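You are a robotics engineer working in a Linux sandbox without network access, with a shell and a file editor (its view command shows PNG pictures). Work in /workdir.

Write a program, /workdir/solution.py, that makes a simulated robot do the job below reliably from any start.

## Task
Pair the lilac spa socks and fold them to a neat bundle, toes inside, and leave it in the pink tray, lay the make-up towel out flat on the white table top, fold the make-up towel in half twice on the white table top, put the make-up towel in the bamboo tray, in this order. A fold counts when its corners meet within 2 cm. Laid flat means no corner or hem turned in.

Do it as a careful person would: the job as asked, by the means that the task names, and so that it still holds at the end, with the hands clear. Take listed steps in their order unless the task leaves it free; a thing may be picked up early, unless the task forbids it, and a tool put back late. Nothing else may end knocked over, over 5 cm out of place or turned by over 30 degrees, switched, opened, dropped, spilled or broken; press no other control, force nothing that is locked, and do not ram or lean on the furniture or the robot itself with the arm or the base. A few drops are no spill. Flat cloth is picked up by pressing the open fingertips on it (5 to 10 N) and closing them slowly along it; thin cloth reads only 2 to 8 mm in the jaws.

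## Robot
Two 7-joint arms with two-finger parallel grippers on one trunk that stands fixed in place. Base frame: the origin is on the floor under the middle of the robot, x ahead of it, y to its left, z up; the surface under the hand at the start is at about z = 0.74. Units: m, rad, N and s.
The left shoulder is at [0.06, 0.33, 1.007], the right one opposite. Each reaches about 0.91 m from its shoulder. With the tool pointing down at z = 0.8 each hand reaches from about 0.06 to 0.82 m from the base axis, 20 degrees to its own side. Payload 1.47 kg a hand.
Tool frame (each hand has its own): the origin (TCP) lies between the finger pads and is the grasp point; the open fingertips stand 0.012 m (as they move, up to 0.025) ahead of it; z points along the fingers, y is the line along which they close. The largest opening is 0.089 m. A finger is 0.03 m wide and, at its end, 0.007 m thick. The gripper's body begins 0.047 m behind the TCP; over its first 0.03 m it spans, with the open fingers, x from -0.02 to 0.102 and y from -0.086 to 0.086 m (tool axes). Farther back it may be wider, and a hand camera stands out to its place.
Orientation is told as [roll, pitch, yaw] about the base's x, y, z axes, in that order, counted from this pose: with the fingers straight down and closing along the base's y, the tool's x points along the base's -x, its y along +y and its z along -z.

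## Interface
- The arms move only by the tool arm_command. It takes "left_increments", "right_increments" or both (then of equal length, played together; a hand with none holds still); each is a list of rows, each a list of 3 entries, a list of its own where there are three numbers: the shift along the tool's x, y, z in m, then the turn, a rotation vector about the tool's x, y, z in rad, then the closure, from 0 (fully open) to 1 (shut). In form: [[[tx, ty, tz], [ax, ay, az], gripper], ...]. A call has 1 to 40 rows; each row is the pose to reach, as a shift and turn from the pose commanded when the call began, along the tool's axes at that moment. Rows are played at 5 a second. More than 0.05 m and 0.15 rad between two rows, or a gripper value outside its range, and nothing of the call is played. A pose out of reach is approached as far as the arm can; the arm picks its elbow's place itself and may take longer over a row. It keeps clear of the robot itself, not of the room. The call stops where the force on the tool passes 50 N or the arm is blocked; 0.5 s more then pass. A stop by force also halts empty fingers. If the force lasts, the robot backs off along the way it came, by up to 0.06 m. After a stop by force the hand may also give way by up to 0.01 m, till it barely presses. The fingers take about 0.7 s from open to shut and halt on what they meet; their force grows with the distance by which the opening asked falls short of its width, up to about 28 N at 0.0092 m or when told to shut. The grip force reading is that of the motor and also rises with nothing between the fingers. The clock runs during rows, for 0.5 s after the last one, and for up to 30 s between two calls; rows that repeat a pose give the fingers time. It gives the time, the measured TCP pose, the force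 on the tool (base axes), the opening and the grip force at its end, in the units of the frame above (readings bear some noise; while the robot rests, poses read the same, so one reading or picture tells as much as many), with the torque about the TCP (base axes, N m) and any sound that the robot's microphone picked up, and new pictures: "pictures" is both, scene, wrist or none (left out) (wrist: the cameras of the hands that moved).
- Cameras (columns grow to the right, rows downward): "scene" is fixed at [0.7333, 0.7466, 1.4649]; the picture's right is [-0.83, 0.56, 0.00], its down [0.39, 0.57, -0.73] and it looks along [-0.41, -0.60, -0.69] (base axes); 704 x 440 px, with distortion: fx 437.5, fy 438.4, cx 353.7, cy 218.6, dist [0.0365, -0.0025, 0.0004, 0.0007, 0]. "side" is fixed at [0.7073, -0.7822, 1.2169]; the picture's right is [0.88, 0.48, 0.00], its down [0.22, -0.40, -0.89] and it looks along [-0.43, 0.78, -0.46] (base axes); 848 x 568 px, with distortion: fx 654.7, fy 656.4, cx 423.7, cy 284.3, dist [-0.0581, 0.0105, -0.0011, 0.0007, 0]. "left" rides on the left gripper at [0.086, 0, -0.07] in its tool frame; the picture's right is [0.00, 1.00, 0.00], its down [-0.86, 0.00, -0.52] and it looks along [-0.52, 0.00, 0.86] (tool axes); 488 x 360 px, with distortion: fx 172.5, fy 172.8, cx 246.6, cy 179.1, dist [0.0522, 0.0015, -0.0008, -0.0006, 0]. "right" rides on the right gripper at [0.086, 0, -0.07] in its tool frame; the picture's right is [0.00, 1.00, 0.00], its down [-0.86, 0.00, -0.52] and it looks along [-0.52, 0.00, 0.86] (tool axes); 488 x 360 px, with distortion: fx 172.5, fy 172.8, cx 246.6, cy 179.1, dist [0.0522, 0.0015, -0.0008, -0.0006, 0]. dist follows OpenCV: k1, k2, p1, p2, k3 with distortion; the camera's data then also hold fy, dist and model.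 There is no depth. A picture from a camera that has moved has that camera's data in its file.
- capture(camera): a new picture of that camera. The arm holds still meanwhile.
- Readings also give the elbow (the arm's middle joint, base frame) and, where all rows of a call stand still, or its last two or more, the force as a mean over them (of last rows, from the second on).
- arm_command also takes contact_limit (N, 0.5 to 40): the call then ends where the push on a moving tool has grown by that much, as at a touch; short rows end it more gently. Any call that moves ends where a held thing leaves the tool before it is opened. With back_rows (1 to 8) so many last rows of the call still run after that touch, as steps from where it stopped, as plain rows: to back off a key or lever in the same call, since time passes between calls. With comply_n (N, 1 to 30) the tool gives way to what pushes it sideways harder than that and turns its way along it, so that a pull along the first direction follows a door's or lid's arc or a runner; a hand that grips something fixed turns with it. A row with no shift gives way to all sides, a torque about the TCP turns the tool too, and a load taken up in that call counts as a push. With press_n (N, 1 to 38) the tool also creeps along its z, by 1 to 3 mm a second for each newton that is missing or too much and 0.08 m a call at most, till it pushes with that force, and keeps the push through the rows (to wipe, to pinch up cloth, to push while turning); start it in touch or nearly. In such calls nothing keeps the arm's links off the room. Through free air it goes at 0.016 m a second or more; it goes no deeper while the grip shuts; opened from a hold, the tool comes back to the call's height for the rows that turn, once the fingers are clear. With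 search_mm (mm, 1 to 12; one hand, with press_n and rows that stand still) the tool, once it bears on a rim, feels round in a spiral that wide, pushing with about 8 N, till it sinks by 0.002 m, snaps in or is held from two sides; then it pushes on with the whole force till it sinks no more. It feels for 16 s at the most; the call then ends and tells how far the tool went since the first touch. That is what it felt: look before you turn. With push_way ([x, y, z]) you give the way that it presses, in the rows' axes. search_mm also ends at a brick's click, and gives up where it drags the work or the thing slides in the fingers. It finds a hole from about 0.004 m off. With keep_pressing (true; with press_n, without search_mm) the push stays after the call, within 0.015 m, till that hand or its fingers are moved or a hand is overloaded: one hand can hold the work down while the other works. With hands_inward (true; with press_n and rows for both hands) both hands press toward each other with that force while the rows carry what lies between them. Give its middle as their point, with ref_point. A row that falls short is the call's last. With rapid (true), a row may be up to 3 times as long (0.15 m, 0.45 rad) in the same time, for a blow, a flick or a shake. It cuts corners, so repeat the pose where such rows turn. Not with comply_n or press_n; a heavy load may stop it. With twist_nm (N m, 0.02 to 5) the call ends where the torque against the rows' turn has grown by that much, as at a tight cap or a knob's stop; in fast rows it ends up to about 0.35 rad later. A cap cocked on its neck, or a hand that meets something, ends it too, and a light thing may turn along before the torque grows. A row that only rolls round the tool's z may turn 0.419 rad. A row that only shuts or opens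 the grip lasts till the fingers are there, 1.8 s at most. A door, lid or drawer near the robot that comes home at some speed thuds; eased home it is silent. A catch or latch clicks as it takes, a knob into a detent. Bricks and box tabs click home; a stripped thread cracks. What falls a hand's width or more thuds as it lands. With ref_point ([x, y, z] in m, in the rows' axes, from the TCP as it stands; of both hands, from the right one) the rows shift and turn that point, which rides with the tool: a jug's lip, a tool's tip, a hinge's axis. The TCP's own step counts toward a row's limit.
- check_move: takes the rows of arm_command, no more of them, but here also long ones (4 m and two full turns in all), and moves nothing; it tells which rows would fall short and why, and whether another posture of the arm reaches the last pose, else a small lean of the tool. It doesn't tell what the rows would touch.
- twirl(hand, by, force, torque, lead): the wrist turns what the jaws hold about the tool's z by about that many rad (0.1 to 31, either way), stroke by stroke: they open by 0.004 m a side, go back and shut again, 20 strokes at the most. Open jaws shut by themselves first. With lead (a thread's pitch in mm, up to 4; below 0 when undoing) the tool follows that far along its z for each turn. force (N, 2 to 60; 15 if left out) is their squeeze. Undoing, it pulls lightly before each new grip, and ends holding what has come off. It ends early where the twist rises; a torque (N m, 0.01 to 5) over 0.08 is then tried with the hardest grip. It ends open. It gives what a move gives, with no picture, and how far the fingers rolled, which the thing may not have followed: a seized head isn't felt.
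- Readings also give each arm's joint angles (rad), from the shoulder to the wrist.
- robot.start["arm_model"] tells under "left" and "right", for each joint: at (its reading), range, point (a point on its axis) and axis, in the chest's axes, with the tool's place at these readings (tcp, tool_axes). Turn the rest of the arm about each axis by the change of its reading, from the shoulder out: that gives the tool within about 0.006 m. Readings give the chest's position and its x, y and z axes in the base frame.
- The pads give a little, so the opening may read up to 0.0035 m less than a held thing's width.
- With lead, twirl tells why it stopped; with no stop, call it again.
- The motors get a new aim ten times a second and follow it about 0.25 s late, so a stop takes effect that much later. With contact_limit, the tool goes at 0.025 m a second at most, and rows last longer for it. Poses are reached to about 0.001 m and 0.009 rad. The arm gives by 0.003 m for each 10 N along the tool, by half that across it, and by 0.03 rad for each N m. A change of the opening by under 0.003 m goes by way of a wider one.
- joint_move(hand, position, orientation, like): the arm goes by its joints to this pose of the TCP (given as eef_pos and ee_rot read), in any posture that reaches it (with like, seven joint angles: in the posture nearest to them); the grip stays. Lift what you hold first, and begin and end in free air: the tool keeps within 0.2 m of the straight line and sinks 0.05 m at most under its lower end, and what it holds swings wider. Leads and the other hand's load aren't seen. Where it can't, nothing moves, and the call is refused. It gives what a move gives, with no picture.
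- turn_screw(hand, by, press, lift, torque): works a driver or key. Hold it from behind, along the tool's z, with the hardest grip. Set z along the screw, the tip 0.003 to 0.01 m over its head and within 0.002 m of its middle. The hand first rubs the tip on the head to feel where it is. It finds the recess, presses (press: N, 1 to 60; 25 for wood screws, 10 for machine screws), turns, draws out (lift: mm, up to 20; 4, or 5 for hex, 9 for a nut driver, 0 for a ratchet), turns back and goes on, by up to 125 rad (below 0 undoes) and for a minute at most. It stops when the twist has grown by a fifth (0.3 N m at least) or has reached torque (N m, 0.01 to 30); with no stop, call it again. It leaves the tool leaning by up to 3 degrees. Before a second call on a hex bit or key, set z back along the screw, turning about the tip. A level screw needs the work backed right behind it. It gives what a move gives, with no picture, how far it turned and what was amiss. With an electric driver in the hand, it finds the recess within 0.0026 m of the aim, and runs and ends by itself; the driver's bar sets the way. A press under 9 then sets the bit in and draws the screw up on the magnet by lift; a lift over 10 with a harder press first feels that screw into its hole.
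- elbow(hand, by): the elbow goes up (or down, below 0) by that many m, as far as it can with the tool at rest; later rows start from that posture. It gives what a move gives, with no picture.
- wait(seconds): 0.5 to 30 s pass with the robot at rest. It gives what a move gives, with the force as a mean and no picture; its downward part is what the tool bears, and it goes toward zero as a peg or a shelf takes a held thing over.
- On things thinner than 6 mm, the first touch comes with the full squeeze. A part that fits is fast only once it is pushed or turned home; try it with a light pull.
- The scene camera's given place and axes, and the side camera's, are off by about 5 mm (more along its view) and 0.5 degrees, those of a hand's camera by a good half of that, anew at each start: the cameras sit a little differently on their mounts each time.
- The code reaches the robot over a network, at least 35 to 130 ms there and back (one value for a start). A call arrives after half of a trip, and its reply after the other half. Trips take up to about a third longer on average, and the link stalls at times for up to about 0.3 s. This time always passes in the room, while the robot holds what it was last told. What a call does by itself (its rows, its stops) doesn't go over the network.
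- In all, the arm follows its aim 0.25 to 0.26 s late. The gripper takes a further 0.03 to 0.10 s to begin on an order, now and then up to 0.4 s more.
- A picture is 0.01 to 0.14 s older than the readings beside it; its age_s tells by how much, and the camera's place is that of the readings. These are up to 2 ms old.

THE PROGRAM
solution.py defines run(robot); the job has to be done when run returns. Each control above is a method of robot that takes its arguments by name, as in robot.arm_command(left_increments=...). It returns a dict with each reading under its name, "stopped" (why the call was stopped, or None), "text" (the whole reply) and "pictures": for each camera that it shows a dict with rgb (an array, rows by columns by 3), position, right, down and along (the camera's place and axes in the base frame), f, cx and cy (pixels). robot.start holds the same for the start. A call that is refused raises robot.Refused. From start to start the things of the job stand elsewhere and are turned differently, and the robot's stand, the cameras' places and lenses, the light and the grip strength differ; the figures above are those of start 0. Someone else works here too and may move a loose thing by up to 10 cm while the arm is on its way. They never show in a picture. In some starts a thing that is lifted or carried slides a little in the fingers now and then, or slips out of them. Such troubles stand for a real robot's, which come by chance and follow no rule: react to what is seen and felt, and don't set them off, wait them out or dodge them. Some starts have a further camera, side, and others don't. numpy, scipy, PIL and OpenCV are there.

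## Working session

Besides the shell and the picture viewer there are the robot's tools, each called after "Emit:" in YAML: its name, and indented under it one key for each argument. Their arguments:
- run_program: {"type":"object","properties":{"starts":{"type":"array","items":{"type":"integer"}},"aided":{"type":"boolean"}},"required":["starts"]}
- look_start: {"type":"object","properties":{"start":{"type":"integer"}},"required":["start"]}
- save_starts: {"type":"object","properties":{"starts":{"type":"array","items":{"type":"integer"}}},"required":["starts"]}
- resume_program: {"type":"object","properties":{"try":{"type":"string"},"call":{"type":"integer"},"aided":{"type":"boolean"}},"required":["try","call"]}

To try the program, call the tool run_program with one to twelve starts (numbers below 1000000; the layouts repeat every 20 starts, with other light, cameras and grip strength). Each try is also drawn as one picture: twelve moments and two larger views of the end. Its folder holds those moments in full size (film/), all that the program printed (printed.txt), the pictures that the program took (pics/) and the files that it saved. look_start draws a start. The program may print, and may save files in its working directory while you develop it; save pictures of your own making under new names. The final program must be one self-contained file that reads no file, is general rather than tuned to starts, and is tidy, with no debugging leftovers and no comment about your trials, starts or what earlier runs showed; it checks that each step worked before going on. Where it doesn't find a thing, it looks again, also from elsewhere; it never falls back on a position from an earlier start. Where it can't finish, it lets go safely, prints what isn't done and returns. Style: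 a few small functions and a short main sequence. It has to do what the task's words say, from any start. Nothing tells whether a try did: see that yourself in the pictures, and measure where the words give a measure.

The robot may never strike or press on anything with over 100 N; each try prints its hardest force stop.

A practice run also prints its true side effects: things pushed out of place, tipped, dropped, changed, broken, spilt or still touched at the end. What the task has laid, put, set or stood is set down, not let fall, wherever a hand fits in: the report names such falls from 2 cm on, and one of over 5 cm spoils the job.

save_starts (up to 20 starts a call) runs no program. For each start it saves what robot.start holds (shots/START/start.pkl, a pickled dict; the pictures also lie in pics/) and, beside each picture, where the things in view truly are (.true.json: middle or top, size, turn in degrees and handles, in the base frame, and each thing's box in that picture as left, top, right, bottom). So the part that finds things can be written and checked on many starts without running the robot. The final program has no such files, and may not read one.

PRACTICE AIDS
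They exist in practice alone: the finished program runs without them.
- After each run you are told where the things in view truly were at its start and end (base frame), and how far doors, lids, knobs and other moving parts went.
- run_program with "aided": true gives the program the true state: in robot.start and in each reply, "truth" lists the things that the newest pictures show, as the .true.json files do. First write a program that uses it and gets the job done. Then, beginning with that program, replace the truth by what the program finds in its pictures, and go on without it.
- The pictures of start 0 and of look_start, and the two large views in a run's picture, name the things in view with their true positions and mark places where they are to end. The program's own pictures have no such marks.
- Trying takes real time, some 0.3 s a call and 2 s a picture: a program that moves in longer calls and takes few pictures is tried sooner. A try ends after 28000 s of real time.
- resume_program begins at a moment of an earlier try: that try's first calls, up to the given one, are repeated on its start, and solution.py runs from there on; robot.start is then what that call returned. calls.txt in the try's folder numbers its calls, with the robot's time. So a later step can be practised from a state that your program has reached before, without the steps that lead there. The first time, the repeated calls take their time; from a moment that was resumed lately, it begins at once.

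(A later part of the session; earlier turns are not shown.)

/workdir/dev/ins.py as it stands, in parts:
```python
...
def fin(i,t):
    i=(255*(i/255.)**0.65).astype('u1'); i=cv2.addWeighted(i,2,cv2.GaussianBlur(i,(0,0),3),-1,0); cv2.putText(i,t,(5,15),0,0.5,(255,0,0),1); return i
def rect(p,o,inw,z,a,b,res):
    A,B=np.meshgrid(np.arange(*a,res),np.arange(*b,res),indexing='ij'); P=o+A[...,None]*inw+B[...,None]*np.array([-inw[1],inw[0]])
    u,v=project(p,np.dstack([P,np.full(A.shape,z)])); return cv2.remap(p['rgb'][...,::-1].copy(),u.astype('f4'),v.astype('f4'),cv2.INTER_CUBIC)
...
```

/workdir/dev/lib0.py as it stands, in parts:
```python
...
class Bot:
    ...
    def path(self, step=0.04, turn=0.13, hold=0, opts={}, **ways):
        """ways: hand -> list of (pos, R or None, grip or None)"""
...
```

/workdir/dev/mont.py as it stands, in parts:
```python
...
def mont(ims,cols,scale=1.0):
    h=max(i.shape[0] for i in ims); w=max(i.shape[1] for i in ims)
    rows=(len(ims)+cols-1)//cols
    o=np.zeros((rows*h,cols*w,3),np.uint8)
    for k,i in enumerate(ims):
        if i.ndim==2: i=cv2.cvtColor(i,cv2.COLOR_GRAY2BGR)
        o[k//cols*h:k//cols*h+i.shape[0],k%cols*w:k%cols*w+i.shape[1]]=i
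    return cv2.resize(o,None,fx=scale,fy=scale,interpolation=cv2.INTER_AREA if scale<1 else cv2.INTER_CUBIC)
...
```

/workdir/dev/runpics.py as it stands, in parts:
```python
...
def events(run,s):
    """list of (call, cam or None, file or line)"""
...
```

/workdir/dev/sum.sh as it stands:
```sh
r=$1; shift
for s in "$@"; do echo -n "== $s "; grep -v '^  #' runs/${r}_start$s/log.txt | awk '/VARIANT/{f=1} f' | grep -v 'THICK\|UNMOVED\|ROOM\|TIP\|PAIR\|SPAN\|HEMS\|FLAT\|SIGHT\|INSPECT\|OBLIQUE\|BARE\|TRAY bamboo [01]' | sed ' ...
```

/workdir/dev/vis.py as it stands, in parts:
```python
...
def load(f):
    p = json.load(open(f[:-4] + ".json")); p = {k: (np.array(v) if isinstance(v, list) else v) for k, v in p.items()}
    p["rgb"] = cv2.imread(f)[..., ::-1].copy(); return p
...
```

```bash
cd /workdir; ls runs | sed 's/_start.*//' | uniq -c | tr '\n' ' '; echo; for r in $(ls runs | sed 's/_start.*//' | uniq); do d=$(ls -d runs/${r}_start* | head -1); echo "$r: $(grep -c Pleat $d/solution.py) $(grep -o 'def fold[a-z_]*([^)]*)' $d/solution.py | tr '\n' ' ')"; done; head -20 dev/f2.py dev/f2p.py
```

```text
      1 002       2 003       2 004       6 005      10 006       8 007       6 008      10 009      12 010      12 011      12 012      12 013       1 014      12 015      12 017      12 018      12 019 
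002: 0 
003: 0 
004: 0 
005: 0 
006: 0 
007: 0 
008: 0 
009: 0 def fold(A,spots,targets,top,depth=0.032,h0=0.036,prefer={}) 
010: 0 def fold(arms, nips, creases, goals, colour, mask, under) def fold_end(arms, mask, outward, turn, under) def fold_lengthwise(arms, mask, found) def fold_across(arms, mask, strip) 
011: 0 def fold(arms, nips, creases, goals, colour, mask, under) def fold_end(arms, mask, outward, turn, under) def fold_lengthwise(arms, mask, found) def fold_across(arms, mask, strip) 
012: 0 def fold(arms, nips, creases, goals, colour, mask, under) def fold_end(arms, mask, outward, turn, under) def fold_away(arms, mask, patch, deep, thick) def fold_hanging(arms, mask, patch, hands) 
013: 2 def fold(arms, nips, creases, goals, colour, mask, under) def fold_end(arms, mask, outward, turn, under) def fold_hanging(arms, mask, patch, onward, opening) 
014: 2 def fold(arms, nips, creases, goals, colour, mask, under) def fold_end(arms, mask, outward, turn, under) def fold_hanging(arms, mask, patch, onward, opening) 
015: 2 def fold(arms, nips, creases, goals, colour, mask, under) def fold_end(arms, mask, outward, turn, under) def fold_hanging(arms, mask, sights, onward, thick, shift) 
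017: 2 def fold(arms, nips, creases, goals, colour, mask, under) def fold_end(arms, mask, outward, turn, under) def fold_hanging(arms, mask, sights, onward, halved) 
018: 2 def fold(arms, nips, creases, goals, colour, mask, under, lean=0.45) def fold_end(arms, mask, outward, turn, under) def fold_hanging(arms, mask, sights) def fold_over(arms, mask, sights) 
019: 2 def fold(arms, nips, creases, goals, colour, mask, under, lean=0.45) def fold_end(arms, mask, outward, turn, under) def fold_hanging(arms, mask, taken, sights) def fold_over(arms, mask, sights) 
==> dev/f2.py <==
import re,sys
for s in sys.argv[2:]:
    L=open(f'/workdir/runs/{sys.argv[1]}_start{s}/log.txt').read().split('VARIANT')[1].split('\n')
    for i,l in enumerate(L):
        if l.startswith('THICK') and l.split()[2]=='0.0' and L[i+1].startswith('  #'):
            th=[L[i-1].split()[1],l.split()[1]]
            nxt=[m for m in L[i:] if m.startswith('LOOK')]
            w=[re.findall(r'w=(\S+) g=(\S+)',m) for m in L[i+1:i+12] if ' arm ' in m][:4]
            print(s,L[i+1].split()[0],th,' | '.join(' '.join(f'{1000*float(a):.1f}/{float(b):.0f}' for a,b in x) for x in w),'->',nxt[0][5:40] if nxt else '')

==> dev/f2p.py <==
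# f2p.py run start:call ... : side pictures of the fold that follows a call
import sys,re; sys.path.insert(0,'/workdir/dev')
from vis import *; from mont import mont; from runpics import *
run=sys.argv[1]; ims=[]
for a in sys.argv[2:]:
    s,k=a.split(':'); k=int(k)
    L={int(m.group(1)):eval(m.group(2)) for m in re.finditer(r'#(\d+) .*?R p=(\[.*?\])',open(f'/workdir/runs/{run}_start{s}/log.txt').read())}
    row=[]
    for n,l in [(n,l) for n,c,l in events(run,s) if c=='side' and n<=k][-3:]:
        p=load(l); i=p['rgb'][...,::-1]
        P=np.array(L[max(m for m in L if m<n)])-[0.03*(len(row)==1),0,0.06 if len(row)==0 else 0]
        if len(row)==2: P=last
        last=P; u,v=project(p,P); r=int(0.13*p['f']/np.linalg.norm(P-p['position']))
        i=cv2.getRectSubPix(np.ascontiguousarray(i),(2*r,int(1.6*r)),(float(u),float(v)))
        i=cv2.resize(i,(320,256),interpolation=cv2.INTER_CUBIC); i=(255*(i/255.)**0.6).astype('u1'); i=cv2.addWeighted(i,2,cv2.GaussianBlur(i,(0,0),3),-1,0); cv2.putText(i,f'{s} #{n}',(5,15),0,0.5,(0,0,255),1); row.append(i)
    ims+=row
cv2.imwrite('/workdir/dev/a.png',mont(ims,6))
```

```bash
cd /workdir; S17=$(ls -d runs/017_start* | sed 's/.*start//' | tr '\n' ' '); echo $S17; d=$(ls -d runs/017_start* | head -1); sed -n '/^def fold_hanging/,/^def towel_job/p' $d/solution.py; sed -n '/^class Pleat/,/^def press/p' $d/solution.py; sh dev/sum.sh 017 $S17 | cut -c1-700; python dev/f2.py 017 $S17
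```

```text
160 162 163 164 165 166 167 169 172 174 177 179
def fold_hanging(arms, mask, sights, onward, halved):
    """Lifts the towel by the middles of its long edges, so that its halves hang together, and lays it down with
    the crease pointing onward."""
    middles = [np.mean([patch.farthest(side + way_along) for patch in sights for way_along in (onward, -onward)], 0)
               for side in (across(onward), -across(onward))]
    ends = dict(zip(HANDS, sorted(middles, key=lambda end: -end.sum())))
    ways = {hand: unit(ends[hand] - ends[OTHER[hand]]) for hand in HANDS}
    points = {hand: edge_of(mask, ends[hand] - 0.04 * out, out) - 0.013 * out + (0.002 * halved - 0.001) * onward
              for hand, out in ways.items()}
    opening = arms.variant[1] if halved else 0.05
    pleats = [Pleat(hand, points[hand], onward, opening, -out * halved) for hand, out in ways.items()]
    if halved:
        take_two_layers(arms, pleats, mask)
    else:
        take(arms, pleats, "towel", mask)
    hang = sights[0].length / 2 - 0.4 * opening
    points = {hand: point - 0.002 * ways[hand] for hand, point in points.items()}
    arms.move({hand: [Pose(at(point, hang + 0.06), None, (0, 0))] for hand, point in points.items()}, 0.13)
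    drape(arms, {hand: point + 0.095 * onward for hand, point in points.items()}, -onward, hang, 0.004 * halved, 0.1, 0.5)
    let_go(arms, {hand: 0.7 * opening * onward for hand in HANDS})


def towel_job(arms):
class Pleat(Nip):
    """A pinch within flat cloth: both fingertips slide alike, so that the ridge rises right over the point."""

    def __init__(self, hand, point, square, opening, crowded):
        super().__init__(hand, point - (opening / 2 - 0.012) * square, square, opening - 0.012, 0.0, crowded=crowded)

    def pose(self, inner, opening):
        return super().pose(inner - np.r_[(self.opening - opening) / 2 * self.inward, 0], opening)


def press(arms, hands, force=6):
== 160 VARIANT (10, 0.05, 'B40/3 B55/7 D50/9 B45/3')|18 0 0.0343 0.229 0.202 0.74|M|78 0 0.1279 0.448 0.3 0.95|104 1 0.0653 0.299 0.226 0.97|PLY 10|PLY 16|PLY 24|MISHAP the fingers caught only one layer|144 2 0.0628 0.289 0.224 0.97|PLY 10|PLY 16|173 2 0.0349 0.221 0.164 0.96|SIDE B40/3 0|200 V 0.0356 0.211 0.183 0.92|SIDE ruined 1|211 2 0.0358 0.212 0.184 0.92|M|283 0 0.1293 0.45 0.299 0.96|309 1 0.0646 0.298 0.223 0.97|PLY 10|331 2 0.0347 0.221 0.163 0.96|SIDE B40/3 0|358 V 0.0345 0.22 0.171 0.92|SIDE B55/7 1|384 V 0.0313 0.203 0.183 0.84|SIDE ruined 2|394 2 0.0313 0.202 0.182 0.85|M|MISHAP no long hem of the towel shows|464 0 0.047 0.448 0.137 0.77|M|548 0 0.1263 0.447 0.303 0.93|574 1 0.
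== 162 VARIANT (10, 0.05, 'B40/3 D50/9 B40/7')|18 0 0.0339 0.213 0.209 0.76|M|MISHAP the fingers caught no cloth|72 0 0.0793 0.516 0.245 0.63|M|133 0 0.1288 0.452 0.3 0.95|159 1 0.0672 0.294 0.234 0.98|PLY 10|181 2 0.0354 0.23 0.158 0.97|SIDE B40/3 0|209 V 0.0328 0.222 0.158 0.93|SIDE D50/9 1|237 V 0.0318 0.226 0.153 0.92|SIDE B40/7 2|TRAY bamboo end [0.84  0.588] 0.0 [0.231, 0.174, 0.759, 0.03]|OK False|
== 163 VARIANT (10, 0.065, 'B55/3 B40/7 B70/5 B55/7')|18 0 0.0332 0.211 0.206 0.77|M|101 0 0.1208 0.449 0.298 0.9|122 0 0.1237 0.448 0.297 0.93|144 0 0.1263 0.451 0.298 0.94|165 0 0.1265 0.452 0.297 0.94|191 1 0.0666 0.297 0.229 0.98|PLY 10|213 2 0.0358 0.228 0.163 0.96|SIDE B55/3 0|241 V 0.0367 0.228 0.187 0.86|SIDE ruined 1|251 2 0.0368 0.229 0.189 0.85|M|MISHAP no long hem of the towel shows|320 0 0.0488 0.458 0.146 0.73|M|MISHAP no long hem of the towel shows|390 0 0.0511 0.477 0.147 0.73|M|MISHAP the cloth slipped from the fingers|452 0 0.027 0.242 0.169 0.66|M|523 0 0.1284 0.45 0.299 0.95|550 1 0.0658 0.296 0.23 0.97|PLY 10|572 2 0.0353 0.232 0.16 0.95|SIDE B55/7 0|TRAY bamboo end [0.6
== 164 VARIANT (16, 0.05, 'B40/7 B70/5 B55/3 D50/9')|18 0 0.0326 0.21 0.205 0.76|M|101 0 0.1214 0.452 0.297 0.91|122 0 0.126 0.454 0.294 0.94|148 1 0.0649 0.296 0.228 0.96|MISHAP the towel has been moved|166 2 0.0648 0.296 0.228 0.96|PLY 16|PLY 22|PLY 30|MISHAP the fingers caught only one layer|202 2 0.0641 0.284 0.23 0.98|PLY 16|224 2 0.0446 0.275 0.215 0.76|M|MISHAP no long hem of the towel shows|293 0 0.0386 0.454 0.109 0.78|M|MISHAP no long hem of the towel shows|364 0 0.0536 0.446 0.142 0.84|M|423 0 0.1288 0.452 0.298 0.95|449 1 0.0666 0.296 0.229 0.98|MISHAP the towel has been moved|466 2 0.0663 0.296 0.228 0.98|PLY 16|PLY 22|493 2 0.0415 0.248 0.232 0.72|M|552 0 0.1183 0.452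 0.293 0.8
== 165 VARIANT (10, 0.05, 'B55/7 D50/9 B40/3 B40/7')|18 0 0.0347 0.233 0.206 0.73|M|87 0 0.0517 0.407 0.217 0.59|M|158 0 0.1282 0.454 0.301 0.94|179 0 0.1277 0.453 0.296 0.95|205 1 0.0668 0.298 0.232 0.97|PLY 10|PLY 16|234 2 0.0355 0.23 0.16 0.97|SIDE B55/7 0|260 V 0.0319 0.211 0.162 0.93|SIDE D50/9 1|287 V 0.0323 0.224 0.175 0.82|SIDE ruined 2|297 2 0.0323 0.223 0.177 0.82|MISHAP the cloth slipped from the fingers|312 0 0.0174 0.171 0.15 0.67|M|370 0 0.1228 0.449 0.299 0.92|391 0 0.127 0.45 0.302 0.93|417 1 0.0664 0.294 0.23 0.98|PLY 10|PLY 16|448 2 0.0371 0.231 0.177 0.91|M|518 0 0.123 0.451 0.298 0.91|539 0 0.1274 0.452 0.297 0.95|565 1 0.0648 0.3 0.226 0.96|MISHAP the towel has been move
== 166 VARIANT (10, 0.065, 'B55/3 D50/9 B55/7')|18 0 0.0327 0.211 0.203 0.76|M|90 0 0.1287 0.452 0.302 0.94|117 1 0.066 0.296 0.232 0.96|PLY 10|139 2 0.0352 0.222 0.165 0.96|SIDE B55/3 0|165 V 0.0356 0.222 0.177 0.91|SIDE ruined 1|176 2 0.0353 0.22 0.178 0.9|M|259 0 0.1263 0.451 0.301 0.93|280 0 0.1283 0.45 0.296 0.96|306 1 0.0667 0.294 0.232 0.98|PLY 10|328 2 0.0356 0.233 0.163 0.94|SIDE B55/3 0|356 V 0.0336 0.221 0.162 0.94|SIDE D50/9 1|383 V 0.0356 0.229 0.2 0.78|SIDE ruined 2|393 2 0.0356 0.228 0.2 0.78|M|454 0 0.1263 0.45 0.297 0.94|480 1 0.066 0.293 0.231 0.98|PLY 10|502 2 0.0365 0.235 0.161 0.97|SIDE B55/3 0|530 V 0.0374 0.216 0.18 0.96|SIDE ruined 1|540 2 0.0372 0.216 0.178 0.97|M|61
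== 167 VARIANT (10, 0.065, 'B70/5 B40/7 B45/3')|18 0 0.0338 0.22 0.208 0.74|M|101 0 0.1274 0.452 0.296 0.95|127 1 0.0644 0.294 0.228 0.96|PLY 10|150 2 0.035 0.223 0.163 0.96|SIDE B70/5 0|176 V 0.0325 0.207 0.169 0.93|SIDE B40/7 1|204 V 0.034 0.204 0.188 0.89|SIDE ruined 2|214 2 0.0342 0.204 0.188 0.89|M|285 0 0.1283 0.45 0.297 0.96|312 1 0.0653 0.294 0.227 0.98|PLY 10|334 2 0.0374 0.226 0.178 0.93|M|415 0 0.1288 0.451 0.297 0.96|441 1 0.0651 0.298 0.225 0.97|PLY 10|464 2 0.0343 0.22 0.162 0.96|SIDE B70/5 0|490 V 0.0332 0.216 0.164 0.94|SIDE B45/3 1|TRAY bamboo end [0.768 0.416] 0.0 [0.22, 0.165, 0.913, 0.033]|OK True|
== 169 VARIANT (10, 0.065, 'D50/9 B40/3 B55/7 B55/3')|18 0 0.0327 0.216 0.198 0.77|M|77 0 0.1287 0.454 0.299 0.95|103 1 0.0673 0.3 0.232 0.97|PLY 10|125 2 0.037 0.233 0.167 0.95|SIDE D50/9 0|152 V 0.0345 0.219 0.181 0.87|SIDE ruined 1|162 2 0.0345 0.219 0.181 0.87|M|MISHAP no long hem of the towel shows|233 0 0.0424 0.359 0.183 0.65|M|314 0 0.1313 0.453 0.3 0.97|340 1 0.0677 0.3 0.23 0.98|PLY 10|PLY 16|369 2 0.0395 0.243 0.221 0.74|M|431 0 0.1268 0.453 0.298 0.94|457 1 0.0668 0.302 0.229 0.97|PLY 10|479 2 0.0375 0.24 0.168 0.93|SIDE B55/3 0|TRAY bamboo end [0.576 0.424] 0.0 [0.22, 0.162, 0.946, 0.034]|OK True|
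== 172 VARIANT (16, 0.05, 'B70/5 B55/3 B40/7 D50/9')|17 0 0.0328 0.21 0.202 0.77|M|76 0 0.1291 0.452 0.3 0.95|103 1 0.0652 0.301 0.226 0.96|PLY 16|PLY 22|PLY 30|MISHAP the fingers caught only one layer|144 2 0.0643 0.29 0.227 0.98|PLY 16|PLY 22|PLY 30|MISHAP the fingers caught only one layer|184 2 0.0628 0.287 0.228 0.96|PLY 16|207 2 0.0386 0.229 0.203 0.83|M|MISHAP the fingers caught no cloth|273 0 0.05 0.506 0.189 0.52|M|341 0 0.1298 0.452 0.301 0.95|368 1 0.0527 0.308 0.182 0.94|M|426 0 0.1293 0.454 0.301 0.95|448 0 0.1306 0.454 0.299 0.96|474 1 0.0669 0.296 0.23 0.98|PLY 16|496 2 0.0355 0.228 0.158 0.99|SIDE D50/9 0|TRAY bamboo end [0.628 0.432] 0.0 [0.232, 0.164, 0.822, 0.031]|OK False|
== 174 VARIANT (16, 0.05, 'B40/7 B55/3 B55/7')|19 0 0.0325 0.21 0.202 0.76|M|78 0 0.0661 0.442 0.288 0.52|M|138 0 0.0514 0.49 0.176 0.6|MISHAP the cloth slipped from the fingers|176 0 0.0301 0.224 0.177 0.76|M|255 0 0.13 0.456 0.301 0.95|281 1 0.0669 0.298 0.233 0.96|PLY 16|PLY 22|310 2 0.0352 0.224 0.168 0.94|SIDE B40/7 0|337 V 0.0334 0.219 0.164 0.93|SIDE B55/3 1|366 V 0.0312 0.212 0.162 0.91|SIDE B55/7 2|TRAY bamboo end [0.7   0.656] 0.0 [0.224, 0.158, 0.911, 0.032]|OK True|
== 177 VARIANT (10, 0.065, 'B55/7 B40/3 D50/9')|18 0 0.0331 0.215 0.204 0.75|M|77 0 0.1273 0.454 0.297 0.94|103 1 0.0655 0.293 0.231 0.97|PLY 10|125 2 0.0349 0.226 0.16 0.97|SIDE B55/7 0|153 V 0.0328 0.216 0.168 0.9|SIDE B40/3 1|180 V 0.0349 0.21 0.194 0.86|SIDE ruined 2|190 2 0.0349 0.21 0.194 0.86|M|261 0 0.1267 0.456 0.296 0.94|288 1 0.0655 0.292 0.232 0.97|PLY 10|310 2 0.0366 0.23 0.167 0.95|SIDE B55/7 0|336 V 0.0354 0.227 0.18 0.87|SIDE ruined 1|346 2 0.0355 0.226 0.181 0.87|M|MISHAP no long hem of the towel shows|416 0 0.0478 0.293 0.236 0.69|M|477 0 0.1264 0.454 0.297 0.94|498 0 0.1297 0.454 0.294 0.97|524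 1 0.0659 0.294 0.23 0.97|PLY 10|546 2 0.0352 0.233 0.157 0.96|SIDE D50/9 0|TRAY
== 179 VARIANT (16, 0.05, 'D50/9 B55/3 B45/6')|19 0 0.0295 0.196 0.196 0.77|M|MISHAP no long hem of the towel shows|88 0 0.0481 0.458 0.141 0.75|M|MISHAP the fingers caught no cloth|164 0 0.0627 0.444 0.218 0.65|M|223 0 0.103 0.434 0.288 0.82|MISHAP the fingers caught no cloth|238 0 0.1051 0.43 0.287 0.85|MISHAP the fingers caught no cloth|253 0 0.1125 0.446 0.284 0.89|274 0 0.1251 0.444 0.295 0.96|300 1 0.0626 0.294 0.224 0.95|PLY 16|PLY 22|PLY 30|MISHAP the fingers caught only one layer|340 2 0.0614 0.283 0.223 0.97|PLY 16|PLY 22|PLY 30|MISHAP the fingers caught only one layer|381 2 0.061 0.278 0.224 0.98|PLY 16|PLY 22|PLY 30|MISHAP the fingers caught only one layer|421 2 0.0604 0.276 0.22
160 #90 ['0.0048', '0.0045'] 6.7/5 6.5/5 | 6.2/3 6.5/4 | 6.2/4 6.5/4 | 6.2/3 5.8/4 -> 104 1 0.0653 0.299 0.226 0.97 [(91,
160 #115 ['0.0067', '0.0069'] 9.2/28 7.7/7 | 49.9/0 | 51.2/3 | 8.2/9 -> 144 2 0.0628 0.289 0.224 0.97 [(92,
160 #122 ['[229.2|10]', '0.006'] 8.2/9 | 50.6/0 | 53.0/5 | 55.9/14 -> 144 2 0.0628 0.289 0.224 0.97 [(92,
160 #130 ['[243.8|11]', '-0.0074'] 78.9/8 | 47.6/0 | 74.0/0 | 88.8/0 -> 144 2 0.0628 0.289 0.224 0.97 [(92,
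160 #155 ['0.0065', '0.0073'] 9.6/28 8.4/10 | 49.6/0 | 51.4/5 | 8.6/11 -> 173 2 0.0349 0.221 0.164 0.96 [(103
160 #162 ['[311.6|6]', '0.0058'] 8.6/11 | 9.4/28 7.6/8 | 9.4/26 6.8/7 | 8.1/24 6.3/6 -> 173 2 0.0349 0.221 0.164 0.96 [(103
160 #295 ['0.0049', '0.0048'] 6.9/4 8.0/4 | 6.4/3 4.4/27 | 6.4/3 4.4/27 | 6.4/3 4.4/27 -> 309 1 0.0646 0.298 0.223 0.97 [(87,
160 #320 ['0.0061', '0.007'] 9.3/28 9.1/28 | 8.8/28 9.1/28 | 8.8/28 9.1/28 | 8.2/28 8.4/26 -> 331 2 0.0347 0.221 0.163 0.96 [(94,
160 #560 ['0.0052', '0.0045'] 6.4/5 7.2/5 | 6.4/4 6.7/4 | 6.4/4 6.7/3 | 5.9/4 6.3/3 -> 574 1 0.0653 0.299 0.223 0.98 [(88,
160 #585 ['0.0066', '0.0068'] 8.6/26 8.9/25 | 8.6/24 8.2/24 | 8.6/24 8.2/24 | 8.3/23 8.1/23 -> 596 2 0.0342 0.222 0.156 0.99 [(96,
162 #145 ['0.0048', '0.0047'] 6.1/5 7.7/4 | 6.0/4 4.3/28 | 6.0/5 4.3/28 | 6.0/4 4.3/28 -> 159 1 0.0672 0.294 0.234 0.98 [(96,
162 #170 ['0.0063', '0.0068'] 7.5/11 9.2/25 | 6.7/9 8.7/25 | 6.7/9 8.7/24 | 6.4/8 8.4/23 -> 181 2 0.0354 0.23 0.158 0.97 [(96, 
163 #177 ['0.0055', '0.0048'] 6.4/5 7.2/5 | 5.9/4 6.5/3 | 5.9/4 6.5/3 | 5.9/3 6.5/3 -> 191 1 0.0666 0.297 0.229 0.98 [(94,
163 #202 ['0.0065', '0.0072'] 9.9/27 10.9/27 | 9.1/26 9.8/24 | 9.1/26 9.8/24 | 8.2/24 9.0/23 -> 213 2 0.0358 0.228 0.163 0.96 [(103
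163 #536 ['0.005', '0.0045'] 6.7/5 6.9/5 | 5.9/4 6.6/3 | 5.9/3 6.6/3 | 5.9/4 4.4/28 -> 550 1 0.0658 0.296 0.23 0.97 [(91, 
163 #561 ['0.006', '0.0068'] 10.3/27 12.1/26 | 10.0/26 10.5/24 | 10.0/26 9.9/22 | 9.4/26 9.1/20 -> 572 2 0.0353 0.232 0.16 0.95 [(107,
164 #134 ['0.0046', '0.0045'] 6.1/6 6.7/6 | 5.6/5 6.4/5 | 5.6/5 6.4/4 | 5.6/5 6.4/4 -> 148 1 0.0649 0.296 0.228 0.96 [(91,
164 #175 ['0.0053', '0.0063'] 8.3/12 7.1/9 | 50.2/0 | 52.1/5 | 7.1/9 -> 202 2 0.0641 0.284 0.23 0.98 [(90, 
164 #182 ['[352.8|10]', '0.0042'] 7.1/9 | 50.3/1 | 52.8/9 | 7.1/6 -> 202 2 0.0641 0.284 0.23 0.98 [(90, 
164 #189 ['[366.4|6]', '0.0043'] 7.1/6 | 50.1/0 | 76.5/0 | 88.6/0 -> 202 2 0.0641 0.284 0.23 0.98 [(90, 
164 #213 ['0.0056', '0.0064'] 7.6/13 7.2/14 | 6.6/11 4.8/28 | 6.6/12 4.8/28 | 6.0/9 4.5/28 -> 224 2 0.0446 0.275 0.215 0.76 [(63,
164 #435 ['0.0041', '0.0047'] 6.6/5 7.0/5 | 6.2/4 6.7/4 | 6.2/4 6.7/4 | 6.2/4 6.7/4 -> 449 1 0.0666 0.296 0.229 0.98 [(95,
164 #475 ['0.0058', '0.0061'] 8.7/13 7.9/10 | 50.8/1 | 51.2/6 | 8.3/13 -> 493 2 0.0415 0.248 0.232 0.72 [(84,
164 #482 ['[966.9|8]', '0.0052'] 8.3/13 | 8.3/12 6.3/8 | 8.3/12 6.0/6 | 7.4/11 6.0/5 -> 493 2 0.0415 0.248 0.232 0.72 [(84,
164 #586 ['0.0049', '0.0047'] 7.5/3 7.7/4 -> 
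165 #191 ['0.0042', '0.0046'] 7.9/5 7.1/4 | 6.7/2 6.8/3 | 6.7/2 6.8/3 | 4.4/22 6.2/3 -> 205 1 0.0668 0.298 0.232 0.97 [(90,
165 #216 ['0.0068', '0.0069'] 8.2/21 8.1/8 | 50.5/0 | 52.7/4 | 7.4/17 -> 234 2 0.0355 0.23 0.16 0.97 [(98, 7
165 #223 ['[431.7|7]', '0.0049'] 7.4/17 | 8.3/21 7.3/17 | 8.3/21 6.6/16 | 8.2/21 6.3/14 -> 234 2 0.0355 0.23 0.16 0.97 [(98, 7
165 #403 ['0.0041', '0.0047'] 7.9/5 7.1/4 | 6.4/4 7.0/3 | 6.4/4 7.0/3 | 6.4/3 7.0/2 -> 417 1 0.0664 0.294 0.23 0.98 [(94, 
165 #428 ['0.0068', '0.0064'] 7.8/4 8.0/7 | 50.6/0 50.3/0 | 52.7/4 52.5/4 -> 448 2 0.0371 0.231 0.177 0.91 [(86,
165 #437 ['0.0048', '0.005'] 8.9/19 7.3/17 | 8.9/19 6.7/16 | 8.9/18 6.3/16 | 7.9/17 6.1/15 -> 448 2 0.0371 0.231 0.177 0.91 [(86,
165 #551 ['0.0046', '0.0043'] 8.2/4 8.1/3 | 4.9/21 4.9/21 | 4.9/21 4.9/21 | 4.9/21 4.9/21 -> 565 1 0.0648 0.3 0.226 0.96 [(92, 2
165 #591 ['0.0064', '0.0069'] 8.8/21 7.7/18 | 8.4/21 7.7/18 | 8.4/21 7.7/18 | 7.8/21 6.7/16 -> 602 2 0.0365 0.23 0.164 0.97 [(96, 
166 #103 ['0.0049', '0.0046'] 4.4/27 5.1/28 | 4.4/28 5.1/28 | 4.4/27 4.4/28 | 4.4/27 4.4/28 -> 117 1 0.066 0.296 0.232 0.96 [(91, 
166 #128 ['0.0062', '0.007'] 9.5/27 11.7/27 | 8.7/27 9.6/23 | 8.7/26 9.6/22 | 7.9/25 9.2/20 -> 139 2 0.0352 0.222 0.165 0.96 [(100
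166 #292 ['0.0046', '0.0047'] 7.4/3 4.3/28 | 4.3/27 4.3/28 | 4.3/26 4.3/28 | 4.3/26 4.3/28 -> 306 1 0.0667 0.294 0.232 0.98 [(99,
166 #317 ['0.0066', '0.0065'] 9.0/26 10.4/28 | 8.5/24 9.0/25 | 8.5/24 8.8/24 | 7.6/23 8.4/22 -> 328 2 0.0356 0.233 0.163 0.94 [(93,
166 #466 ['0.0048', '0.0048'] 4.7/19 4.8/22 | 4.7/18 4.8/22 | 4.7/18 4.8/22 | 4.7/18 4.3/22 -> 480 1 0.066 0.293 0.231 0.98 [(90, 
166 #491 ['0.0067', '0.0068'] 9.5/27 10.7/28 | 9.3/26 9.7/26 | 9.3/26 9.7/26 | 8.8/24 8.4/23 -> 502 2 0.0365 0.235 0.161 0.97 [(93,
166 #645 ['0.0049', '0.0045'] 8.1/3 8.1/3 | 5.0/23 4.3/25 | 5.0/22 4.8/25 | 5.0/23 4.7/24 -> 659 1 0.067 0.296 0.235 0.96 [(93, 
166 #670 ['0.0065', '0.0068'] 9.8/27 9.3/27 | 9.0/26 8.7/27 | 9.0/24 8.7/26 | 8.4/23 8.2/24 -> 681 2 0.0355 0.227 0.162 0.96 [(102
167 #113 ['0.0048', '0.0045'] 8.0/3 7.6/4 | 4.5/26 4.6/28 | 4.5/26 4.6/28 | 4.5/26 4.6/28 -> 127 1 0.0644 0.294 0.228 0.96 [(98,
167 #139 ['0.0065', '0.0065'] 10.0/27 11.4/26 | 9.7/26 10.4/22 | 9.7/26 10.2/22 | 9.1/25 9.4/21 -> 150 2 0.035 0.223 0.163 0.96 [(93, 
167 #298 ['0.0048', '0.0046'] 6.6/4 7.4/4 | 6.5/4 4.4/28 | 6.5/3 4.4/28 | 6.5/3 4.4/28 -> 312 1 0.0653 0.294 0.227 0.98 [(87,
167 #323 ['0.0063', '0.0073'] 10.7/28 15.9/25 | 9.7/24 14.1/22 | 9.3/24 13.8/21 | 8.7/23 13.5/20 -> 334 2 0.0374 0.226 0.178 0.93 [(117
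167 #427 ['0.0047', '0.0045'] 7.7/3 6.9/5 | 4.3/26 6.2/4 | 4.3/26 6.2/4 | 4.3/27 6.2/3 -> 441 1 0.0651 0.298 0.225 0.97 [(92,
167 #453 ['0.006', '0.0068'] 9.9/27 10.8/26 | 9.9/27 10.0/23 | 9.9/26 9.7/23 | 9.2/25 9.7/23 -> 464 2 0.0343 0.22 0.162 0.96 [(98, 
169 #89 ['0.0047', '0.0044'] 7.0/4 7.2/5 | 6.2/3 6.6/3 | 6.2/3 6.6/3 | 4.3/28 6.6/3 -> 103 1 0.0673 0.3 0.232 0.97 [(91, 4
169 #114 ['0.0058', '0.0066'] 9.2/28 12.0/28 | 9.2/28 10.5/26 | 9.2/28 9.9/24 | 8.3/27 9.4/22 -> 125 2 0.037 0.233 0.167 0.95 [(91, 
169 #326 ['0.0045', '0.0045'] 7.9/3 7.7/4 | 4.1/27 4.5/28 | 4.1/27 4.5/28 | 4.1/27 4.5/28 -> 340 1 0.0677 0.3 0.23 0.98 [(95, 5)
169 #351 ['0.0063', '0.0063'] 8.3/19 6.7/17 | 65.2/0 | 66.9/5 | 6.9/16 -> 369 2 0.0395 0.243 0.221 0.74 [(96,
169 #358 ['[683.0|10]', '0.0055'] 6.9/16 | 8.3/19 4.4/28 | 8.0/18 4.4/28 | 8.0/17 4.4/28 -> 369 2 0.0395 0.243 0.221 0.74 [(96,
169 #443 ['0.0047', '0.0047'] 4.4/26 7.7/4 | 4.4/26 4.4/28 | 4.4/26 4.4/28 | 4.4/26 4.4/28 -> 457 1 0.0668 0.302 0.229 0.97 [(90,
169 #468 ['0.0061', '0.007'] 11.3/26 7.9/27 | 10.7/24 7.4/25 | 10.7/24 6.8/24 | 9.5/22 6.4/23 -> 479 2 0.0375 0.24 0.168 0.93 [(100,
172 #89 ['0.0045', '0.0046'] 7.2/5 6.2/5 | 6.6/3 6.2/5 | 6.6/3 6.2/5 | 6.6/3 6.2/4 -> 103 1 0.0652 0.301 0.226 0.96 [(94,
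172 #114 ['0.0058', '0.0066'] 8.4/25 7.1/10 | 50.6/0 | 52.5/5 | 8.0/6 -> 144 2 0.0643 0.29 0.227 0.98 [(94, 
172 #121 ['[223.3|10]', '0.0034'] 8.0/6 | 49.9/0 | 53.9/6 | 65.7/14 -> 144 2 0.0643 0.29 0.227 0.98 [(94, 
172 #130 ['[249.1|9]', '-0.0313'] 80.3/8 | 48.6/1 | 74.5/0 | 88.8/0 -> 144 2 0.0643 0.29 0.227 0.98 [(94, 
172 #155 ['0.0046', '0.006'] 9.6/28 5.5/20 | 50.9/0 | 52.8/6 | 5.0/28 -> 184 2 0.0628 0.287 0.228 0.96 [(93,
172 #162 ['[336.4|6]', '0.0029'] 5.0/28 | 49.9/0 | 55.0/7 | 65.8/13 -> 184 2 0.0628 0.287 0.228 0.96 [(93,
172 #171 ['[357.7|8]', '-0.0317'] 78.6/9 | 51.8/0 | 77.0/0 | 88.5/0 -> 184 2 0.0628 0.287 0.228 0.96 [(93,
172 #196 ['0.0054', '0.0067'] 8.9/28 7.6/11 | 8.4/28 6.7/9 | 8.4/28 6.3/6 | 8.4/28 4.9/27 -> 207 2 0.0386 0.229 0.203 0.83 [(71,
172 #354 ['0.0049', '0.0044'] 6.3/4 7.0/4 | 6.3/3 6.5/2 | 6.3/3 6.5/4 | 6.2/3 6.5/3 -> 368 1 0.0527 0.308 0.182 0.94 [(84,
172 #460 ['0.0049', '0.0044'] 6.8/5 6.5/4 | 6.3/4 6.5/3 | 6.3/3 6.5/3 | 6.3/4 6.5/4 -> 474 1 0.0669 0.296 0.23 0.98 [(91, 
172 #485 ['0.0055', '0.0061'] 8.6/28 9.3/28 | 8.6/28 8.7/28 | 8.6/28 8.7/28 | 8.0/27 8.2/26 -> 496 2 0.0355 0.228 0.158 0.99 [(101
174 #267 ['0.0047', '0.0043'] 6.7/3 6.4/5 | 4.6/28 6.6/3 | 4.6/28 6.6/4 | 4.6/28 6.6/3 -> 281 1 0.0669 0.298 0.233 0.96 [(98,
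174 #292 ['0.0054', '0.0063'] 8.3/12 7.7/10 | 50.1/0 | 52.6/6 | 7.7/12 -> 310 2 0.0352 0.224 0.168 0.94 [(106
174 #299 ['[567.6|7]', '0.0027'] 7.7/12 | 7.7/11 7.1/10 | 7.7/11 6.6/8 | 7.6/9 6.0/7 -> 310 2 0.0352 0.224 0.168 0.94 [(106
177 #89 ['0.0045', '0.0045'] 6.5/6 6.5/5 | 4.5/23 6.1/6 | 4.5/23 6.1/6 | 4.5/23 6.1/5 -> 103 1 0.0655 0.293 0.231 0.97 [(90,
177 #114 ['0.0058', '0.0068'] 9.5/23 11.6/23 | 9.5/23 10.3/20 | 9.5/23 9.7/19 | 8.8/22 9.1/17 -> 125 2 0.0349 0.226 0.16 0.97 [(93, 
177 #274 ['0.0045', '0.0045'] 6.5/4 7.1/5 | 6.3/2 6.2/4 | 6.3/3 6.2/4 | 6.3/3 6.2/4 -> 288 1 0.0655 0.292 0.232 0.97 [(92,
177 #299 ['0.0062', '0.0062'] 8.7/23 11.4/18 | 8.6/23 8.7/23 | 8.6/23 8.7/23 | 7.6/22 8.1/22 -> 310 2 0.0366 0.23 0.167 0.95 [(101,
177 #510 ['0.0046', '0.0044'] 7.5/5 6.4/6 | 6.4/3 6.2/4 | 6.4/3 6.2/4 | 6.4/3 4.2/22 -> 524 1 0.0659 0.294 0.23 0.97 [(92, 
177 #535 ['0.0064', '0.0069'] 9.9/23 10.8/22 | 9.6/22 9.8/20 | 9.6/21 9.8/19 | 8.9/21 8.5/16 -> 546 2 0.0352 0.233 0.157 0.96 [(96,
179 #286 ['0.0051', '0.0047'] 6.3/5 7.6/3 | 5.8/3 4.4/27 | 5.8/4 4.4/27 | 5.8/4 4.4/27 -> 300 1 0.0626 0.294 0.224 0.95 [(89,
179 #311 ['0.0061', '0.0063'] 8.1/23 7.5/8 | 50.5/0 | 52.8/7 | 7.3/8 -> 340 2 0.0614 0.283 0.223 0.97 [(84,
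179 #318 ['[605.5|8]', '0.0037'] 7.3/8 | 51.1/0 | 55.1/7 | 67.3/12 -> 340 2 0.0614 0.283 0.223 0.97 [(84,
179 #327 ['[634.9|9]', '-0.0315'] 84.2/7 | 51.7/1 | 78.1/0 | 88.7/0 -> 340 2 0.0614 0.283 0.223 0.97 [(84,
179 #352 ['0.006', '0.0064'] 10.8/25 5.6/22 | 49.8/0 | 53.2/6 | 6.3/7 -> 381 2 0.061 0.278 0.224 0.98 [(90, 
179 #359 ['[735.5|12]', '0.0023'] 6.3/7 | 49.0/1 | 54.3/7 | 67.5/12 -> 381 2 0.061 0.278 0.224 0.98 [(90, 
179 #368 ['[762.8|7]', '-0.0313'] 85.0/8 | 50.9/0 | 76.8/0 | 86.5/0 -> 381 2 0.061 0.278 0.224 0.98 [(90, 
179 #392 ['0.0059', '0.0063'] 10.1/26 6.5/20 | 51.5/1 | 53.4/6 | 7.6/9 -> 421 2 0.0604 0.276 0.224 0.98 [(90,
179 #399 ['[866.8|6]', '0.0022'] 7.6/9 | 51.0/0 | 55.5/9 | 68.8/11 -> 421 2 0.0604 0.276 0.224 0.98 [(90,
179 #408 ['[887.3|8]', '-0.0314'] 85.1/7 | 50.9/0 | 77.4/0 | 87.4/0 -> 421 2 0.0604 0.276 0.224 0.98 [(90,
179 #433 ['0.0059', '0.0064'] 12.9/23 8.7/8 | 50.5/0 | 52.3/6 | 5.3/19 -> 
179 #440 ['[982.1|10]', '0.0033'] 5.3/19 | 50.2/0 | 54.7/7 | 66.1/12 -> 
179 #449 ['[994.3|8]', '-0.0311'] 84.7/7 -> 
```

```bash
cd /workdir; S15=$(ls -d runs/015_start* | sed 's/.*start//' | tr '\n' ' '); d=$(ls -d runs/015_start* | head -1); sed -n '/^def fold_hanging/,/^def towel_job/p' $d/solution.py; grep -n 'fold_hanging(' $d/solution.py; python dev/f2.py 015 $S15
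```

```text
def fold_hanging(arms, mask, sights, onward, thick, shift):
    """Lifts the towel by the middles of its long edges, so that its halves hang together, and lays it down with
    the crease pointing onward."""
    middles = [np.mean([patch.farthest(side + way_along) for patch in sights for way_along in (onward, -onward)], 0)
               for side in (across(onward), -across(onward))]
    ends = dict(zip(HANDS, sorted(middles, key=lambda end: -end.sum())))
    ways = {hand: unit(ends[hand] - ends[OTHER[hand]]) for hand in HANDS}
    points = {hand: edge_of(mask, ends[hand] - 0.04 * out, out) - 0.013 * out + shift * onward
              for hand, out in ways.items()}
    close = gap(*middles) < 0.26
    take(arms, [Pleat(hand, points[hand], onward, 0.05, -out * close) for hand, out in ways.items()], "towel", mask)
    hang = sights[0].length / 2 - 0.02
    points = {hand: point - 0.002 * ways[hand] for hand, point in points.items()}
    arms.move({hand: [Pose(at(point, hang + 0.06), None, (0, 0))] for hand, point in points.items()}, 0.13)
    drape(arms, {hand: point + 0.45 * hang * onward for hand, point in points.items()}, -onward, hang, thick, 0.1, 0.5)
    let_go(arms, {hand: 0.035 * onward for hand in HANDS})


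def towel_job(arms):
1203:def fold_hanging(arms, mask, sights, onward, thick, shift):
1231:                fold_hanging(arms, mask, sight(arms, patch), creases[0], 0.0, -0.001)
1236:                fold_hanging(arms, mask, sights, creases[1], 0.004, arms.variant[1])
140 #198 ['0.0053', '0.0046'] 8.4/4 8.6/3 | 4.5/24 4.7/24 | 4.5/24 4.7/24 | 4.5/24 4.7/23 -> 212 1 0.0643 0.299 0.224 0.96 [(90,
140 #232 ['0.0079', '0.0076'] 8.5/27 4.4/27 | 8.5/27 4.4/27 | 8.5/27 4.4/27 | 7.9/27 4.4/27 -> 247 2 0.0384 0.243 0.215 0.73 [(97,
141 #166 ['0.0049', '0.0045'] 6.0/7 4.5/22 | 4.5/22 4.5/22 | 4.5/22 4.5/22 | 4.5/23 4.5/22 -> 180 1 0.0651 0.296 0.226 0.97 [(94,
141 #224 ['0.0079', '0.008'] 7.5/21 9.6/22 | 7.5/21 9.0/22 | 7.5/21 9.0/21 | 6.8/20 8.7/20 -> 238 2 0.0349 0.228 0.158 0.97 [(96,
142 #196 ['0.0048', '0.0044'] 7.3/3 6.9/6 | 4.3/28 6.7/5 | 4.3/28 6.7/4 | 4.3/28 6.7/4 -> 210 1 0.0673 0.299 0.234 0.96 [(90,
142 #230 ['0.0075', '0.008'] 8.6/24 7.0/4 | 8.6/23 4.6/28 | 8.6/24 4.6/27 | 8.1/22 4.6/28 -> 245 2 0.0461 0.264 0.237 0.73 [(93,
142 #409 ['0.0045', '0.0047'] 6.3/4 6.5/4 | 6.3/4 6.0/4 | 6.3/4 6.0/4 | 6.3/3 6.0/4 -> 423 1 0.067 0.297 0.233 0.97 [(93, 
142 #443 ['0.0072', '0.0079'] 8.8/24 8.3/6 -> 
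145 #207 ['0.0058', '0.0046'] 6.4/6 6.9/4 | 5.9/4 6.4/3 | 5.9/4 6.4/4 | 5.9/4 6.4/4 -> 221 1 0.0631 0.297 0.22 0.97 [(95, 
145 #265 ['0.0077', '0.0077'] 9.4/27 9.2/26 | 8.8/27 9.2/26 | 8.8/27 9.2/27 | 8.6/26 8.4/25 -> 279 2 0.0346 0.22 0.158 1.0 [(91, 4
145 #421 ['0.005', '0.0042'] 6.8/6 7.2/3 | 5.8/4 4.2/28 | 5.8/4 4.2/28 | 5.8/4 4.2/28 -> 435 1 0.0641 0.299 0.223 0.96 [(95,
145 #455 ['0.0075', '0.0077'] 8.9/25 6.8/9 | 8.9/25 6.0/7 | 8.9/24 6.0/6 | 8.3/24 6.0/6 -> 470 2 0.0401 0.242 0.231 0.72 [(89,
146 #186 ['0.0048', '0.0047'] 8.1/3 6.5/5 | 4.2/26 6.6/4 | 4.2/26 6.6/4 | 4.2/26 6.6/4 -> 200 1 0.0665 0.298 0.226 0.99 [(94,
146 #220 ['0.0066', '0.0078'] 8.7/26 9.9/27 | 8.7/26 9.9/26 | 8.7/26 9.3/26 | 8.4/24 8.6/24 -> 235 2 0.0342 0.227 0.154 0.98 [(91,
150 #236 ['0.0047', '0.0044'] 7.1/4 8.2/4 | 4.4/28 4.4/27 | 4.4/28 4.4/27 | 4.4/28 4.4/27 -> 250 1 0.0663 0.296 0.233 0.96 [(95,
150 #272 ['0.0075', '0.008'] 7.8/26 8.1/6 | 7.0/26 6.7/3 | 7.0/26 6.7/3 | 6.9/25 4.5/28 -> 288 2 0.0412 0.251 0.216 0.76 [(91,
150 #441 ['0.0047', '0.0046'] 7.2/3 8.1/3 | 4.3/28 4.1/26 | 4.3/28 4.7/26 | 4.3/28 4.4/26 -> 455 1 0.067 0.302 0.229 0.97 [(94, 
150 #475 ['0.007', '0.008'] 8.9/24 8.0/3 | 8.9/24 4.5/24 | 8.9/24 4.5/25 | 8.4/22 4.5/24 -> 490 2 0.0464 0.261 0.247 0.72 [(78,
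151 #204 ['0.0045', '0.0047'] 7.3/5 6.0/7 | 6.8/3 6.0/6 | 6.8/4 6.0/6 | 6.5/3 4.5/28 -> 218 1 0.0658 0.298 0.225 0.98 [(93,
151 #238 ['0.0073', '0.0079'] 8.7/26 4.9/28 | 8.7/25 4.9/28 | 8.7/26 4.9/27 | 7.9/25 4.4/28 -> 253 2 0.0419 0.249 0.227 0.74 [(85,
151 #346 ['0.0048', '0.0047'] 5.8/5 7.1/4 | 5.8/5 6.9/3 | 5.8/4 6.9/3 | 5.8/5 6.9/2 -> 360 1 0.0655 0.297 0.227 0.97 [(97,
151 #380 ['0.0073', '0.008'] 8.8/29 10.9/28 | 8.8/28 9.3/26 | 8.8/28 9.3/26 | 7.9/28 8.8/24 -> 395 2 0.0353 0.225 0.161 0.97 [(94,
153 #176 ['0.0048', '0.0045'] 7.4/4 7.1/4 | 6.8/3 6.7/3 | 6.8/3 6.7/3 | 6.8/2 6.7/3 -> 190 1 0.0656 0.294 0.229 0.98 [(97,
153 #210 ['0.0069', '0.0076'] 9.0/25 10.2/23 | 9.0/25 10.2/23 | 9.1/25 9.6/23 | 8.4/24 9.2/21 -> 225 2 0.0348 0.227 0.158 0.97 [(90,
154 #205 ['0.0048', '0.0046'] 8.0/3 8.2/3 | 4.3/20 4.8/20 | 4.3/20 4.8/21 | 4.3/20 4.8/20 -> 219 1 0.0659 0.294 0.232 0.96 [(100
154 #239 ['0.0072', '0.0079'] 8.7/4 8.5/18 | 8.0/3 8.5/18 | 8.0/2 8.5/18 | 4.8/21 7.4/17 -> 254 2 0.0333 0.228 0.15 0.97 [(101,
155 #203 ['0.0052', '0.0048'] 6.6/4 6.1/5 | 5.9/4 5.9/4 | 5.9/4 5.9/4 | 5.9/3 5.9/4 -> 218 1 0.0659 0.298 0.226 0.98 [(92,
155 #238 ['0.0076', '0.0078'] 8.8/16 11.6/19 | 8.8/17 7.3/16 | 8.8/16 7.3/16 | 8.6/15 7.3/16 -> 252 2 0.0354 0.226 0.16 0.98 [(95, 
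157 #248 ['0.0047', '0.0046'] 6.3/4 7.0/4 | 6.3/4 6.3/3 | 6.3/5 6.3/3 | 6.3/3 6.3/2 -> 262 1 0.0655 0.294 0.23 0.97 [(99, 
157 #282 ['0.0071', '0.0075'] 8.7/25 10.8/17 | 8.6/25 7.3/19 | 8.6/24 7.3/19 | 8.2/23 6.8/18 -> 297 2 0.0347 0.229 0.155 0.98 [(85,
159 #162 ['0.0053', '0.0049'] 8.2/3 8.0/3 | 4.4/22 4.7/24 | 4.4/22 4.7/24 | 4.4/22 4.7/23 -> 176 1 0.067 0.298 0.23 0.98 [(93, 1
159 #196 ['0.0076', '0.0074'] 8.9/25 10.7/23 | 8.9/25 9.6/20 | 8.9/25 9.3/20 | 8.4/25 8.8/18 -> 210 2 0.0363 0.231 0.163 0.96 [(99,
```

```bash
cd /workdir; cat dev/insp2.py | head -30; grep -h -B12 -m1 'SIDE' runs/017_start177/log.txt | cut -c1-110; sed -n '/^def inspect/,/^class Fake/p' runs/017_start177/solution.py
```

```text
# insp2.py run starts... : rectified close-ups before the first wood TRAY line
import sys; sys.path.insert(0,'/workdir/dev')
from vis import *; from mont import mont; from runpics import *
run=sys.argv[1]; ims=[]
for s in sys.argv[2:]:
    rights=[]
    for n,c,l in events(run,s):
        if c=='right': rights.append(l)
        elif not c and l.startswith('TRAY wood'): break
    p=load(rights[-2]); i=top(p,0.747,(0.2,0.9),(-0.5,0.4),0.002).astype(int)
    m=(i[...,1]-i[...,2]>25)&(i[...,0]-i[...,2]>25)&(i[...,1]>i[...,0]-15); r,c=np.nonzero(m); x,y=0.2+0.002*np.median(r),-0.5+0.002*np.median(c)
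    xs,ys=(x-0.12,x+0.12),(y-0.15,y+0.15)
    i=top(p,0.747,xs,ys,0.0006); i=(255*(i/255.)**0.7).astype('u1'); i=cv2.addWeighted(i,2.5,cv2.GaussianBlur(i,(0,0),4),-1.5,0)
    cv2.line(i,(10,30),(43,30),(0,0,255),2); cv2.putText(i,f'{s}  (bar 2cm)',(5,15),0,0.5,(255,0,0),1); ims.append(i[:400,:500])
cv2.imwrite('/workdir/dev/a.png',mont(ims,3))
  #121 [217.6|13] arm 9  L p=[0.6482, 0.0486, 0.8954] r=[-0.199, -0.073, -1.512] q=[0.6, 0.9, -0.4, 0.9, 0.4, 
  #122 [221.6|4] arm 16  L p=[0.4202, 0.1422, 1.178] r=[0.002, 0.302, 3.135] q=[0.9, -0.4, -0.2, 1.9, -0.3, 1.
  #123 [222.3|2] arm 1  L p=[0.4232, 0.1409, 1.18] r=[0.0, 0.302, -3.138] q=[0.9, -0.4, -0.2, 1.9, -0.3, 1.4, 
  #124 capture left pic 43 ('lila', [0.405, -0.59, 0.795], [[0.342, -0.559, 0.782], [0.337, -0.644, 0.784], [0
  #125 capture right pic 44 ('lila', [0.405, -0.59, 0.795], [[0.342, -0.559, 0.782], [0.337, -0.644, 0.784], [
LOOK 125 2 0.0349 0.226 0.16 0.97 [(93, 5), (90, 2), (97, 4), (95, 3)]
  #126 capture side pic 45 ('lila', [0.405, -0.59, 0.795], [[0.342, -0.559, 0.782], [0.337, -0.644, 0.784], [0
  #127 [227.9|4] arm 21  L p=[0.3877, 0.3496, 1.1688] r=[0.0, 0.05, -3.14] q=[0.8, -0.6, -0.5, 1.9, -0.3, 1.7,
  #128 [229.3|1] arm 4  L p=[0.3813, 0.3906, 1.1638] r=[0.0, -0.002, 3.142] q=[0.8, -0.6, -0.6, 1.9, -0.3, 1.8
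  #129 capture right pic 46 ('lila', [0.405, -0.59, 0.795], [[0.342, -0.559, 0.782], [0.337, -0.644, 0.784], [
INSPECT [0.5556, -0.0464]
  #130 [230.8|1] arm 4  R p=[0.4198, -0.0644, 0.9663] r=[0.005, -0.003, -0.136] q=[1.4, -0.1, -0.7, 2.1, -0.1,
SIDE B55/7 0
def inspect(arms, patch):
    point = patch.farthest(-patch.axis + across(patch.axis)); out = unit(point - patch.centre)
    middle = middle_yaw("right", point); yaw = middle + np.clip(wrap(heading(-X * -1) - middle), -2.6, 2.6)
    shots(arms, [])
    cam = patch.centre + 0.135 * across(patch.axis) - 0.02 * patch.axis
    arms.move({"left": [parked("left")], "right": [Pose(at(cam + 0.086 * way(yaw), 0.06), yaw, (0, 0), OPEN)]}, 0.24)
    arms.picture("right"); dbg("INSPECT", patch.centre.round(4).tolist())
    arms.move({"right": [Pose(at(cam, 0.2))]}, 0.24)

class Fake:
```

```bash
cd /workdir; cat > dev/o17.py <<'EOF'
import sys,re; sys.path.insert(0,'/workdir/dev')
from ins import *
ims=[]
for s in sys.argv[1:]:
    fresh=False; k=0
    for n,c,l in events('017',s):
        if c=='right': last=l
        elif c: pass
        elif l.startswith('PLY'): fresh=True; v=l.strip()
        elif l.startswith('INSPECT') and fresh:
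            fresh=False; c0=np.array(eval(l[8:])); p=load(last)
            i=rect(p,c0,np.array([1.,0]),0.752,(-0.11,0.03),(-0.145,-0.02),0.0005)[:250,:250]
            for t in range(0,250,20): cv2.line(i,(t,244),(t,250),(0,0,255),1); cv2.line(i,(0,t),(6,t),(0,0,255),1)
            ims.append(fin(i,f"{s} #{n} {v}"))
print(len(ims)); cv2.imwrite('/workdir/dev/a.png',mont(ims,7))
EOF
python dev/o17.py 160 162 163 166 167 169 172 177
```

```text
18
```

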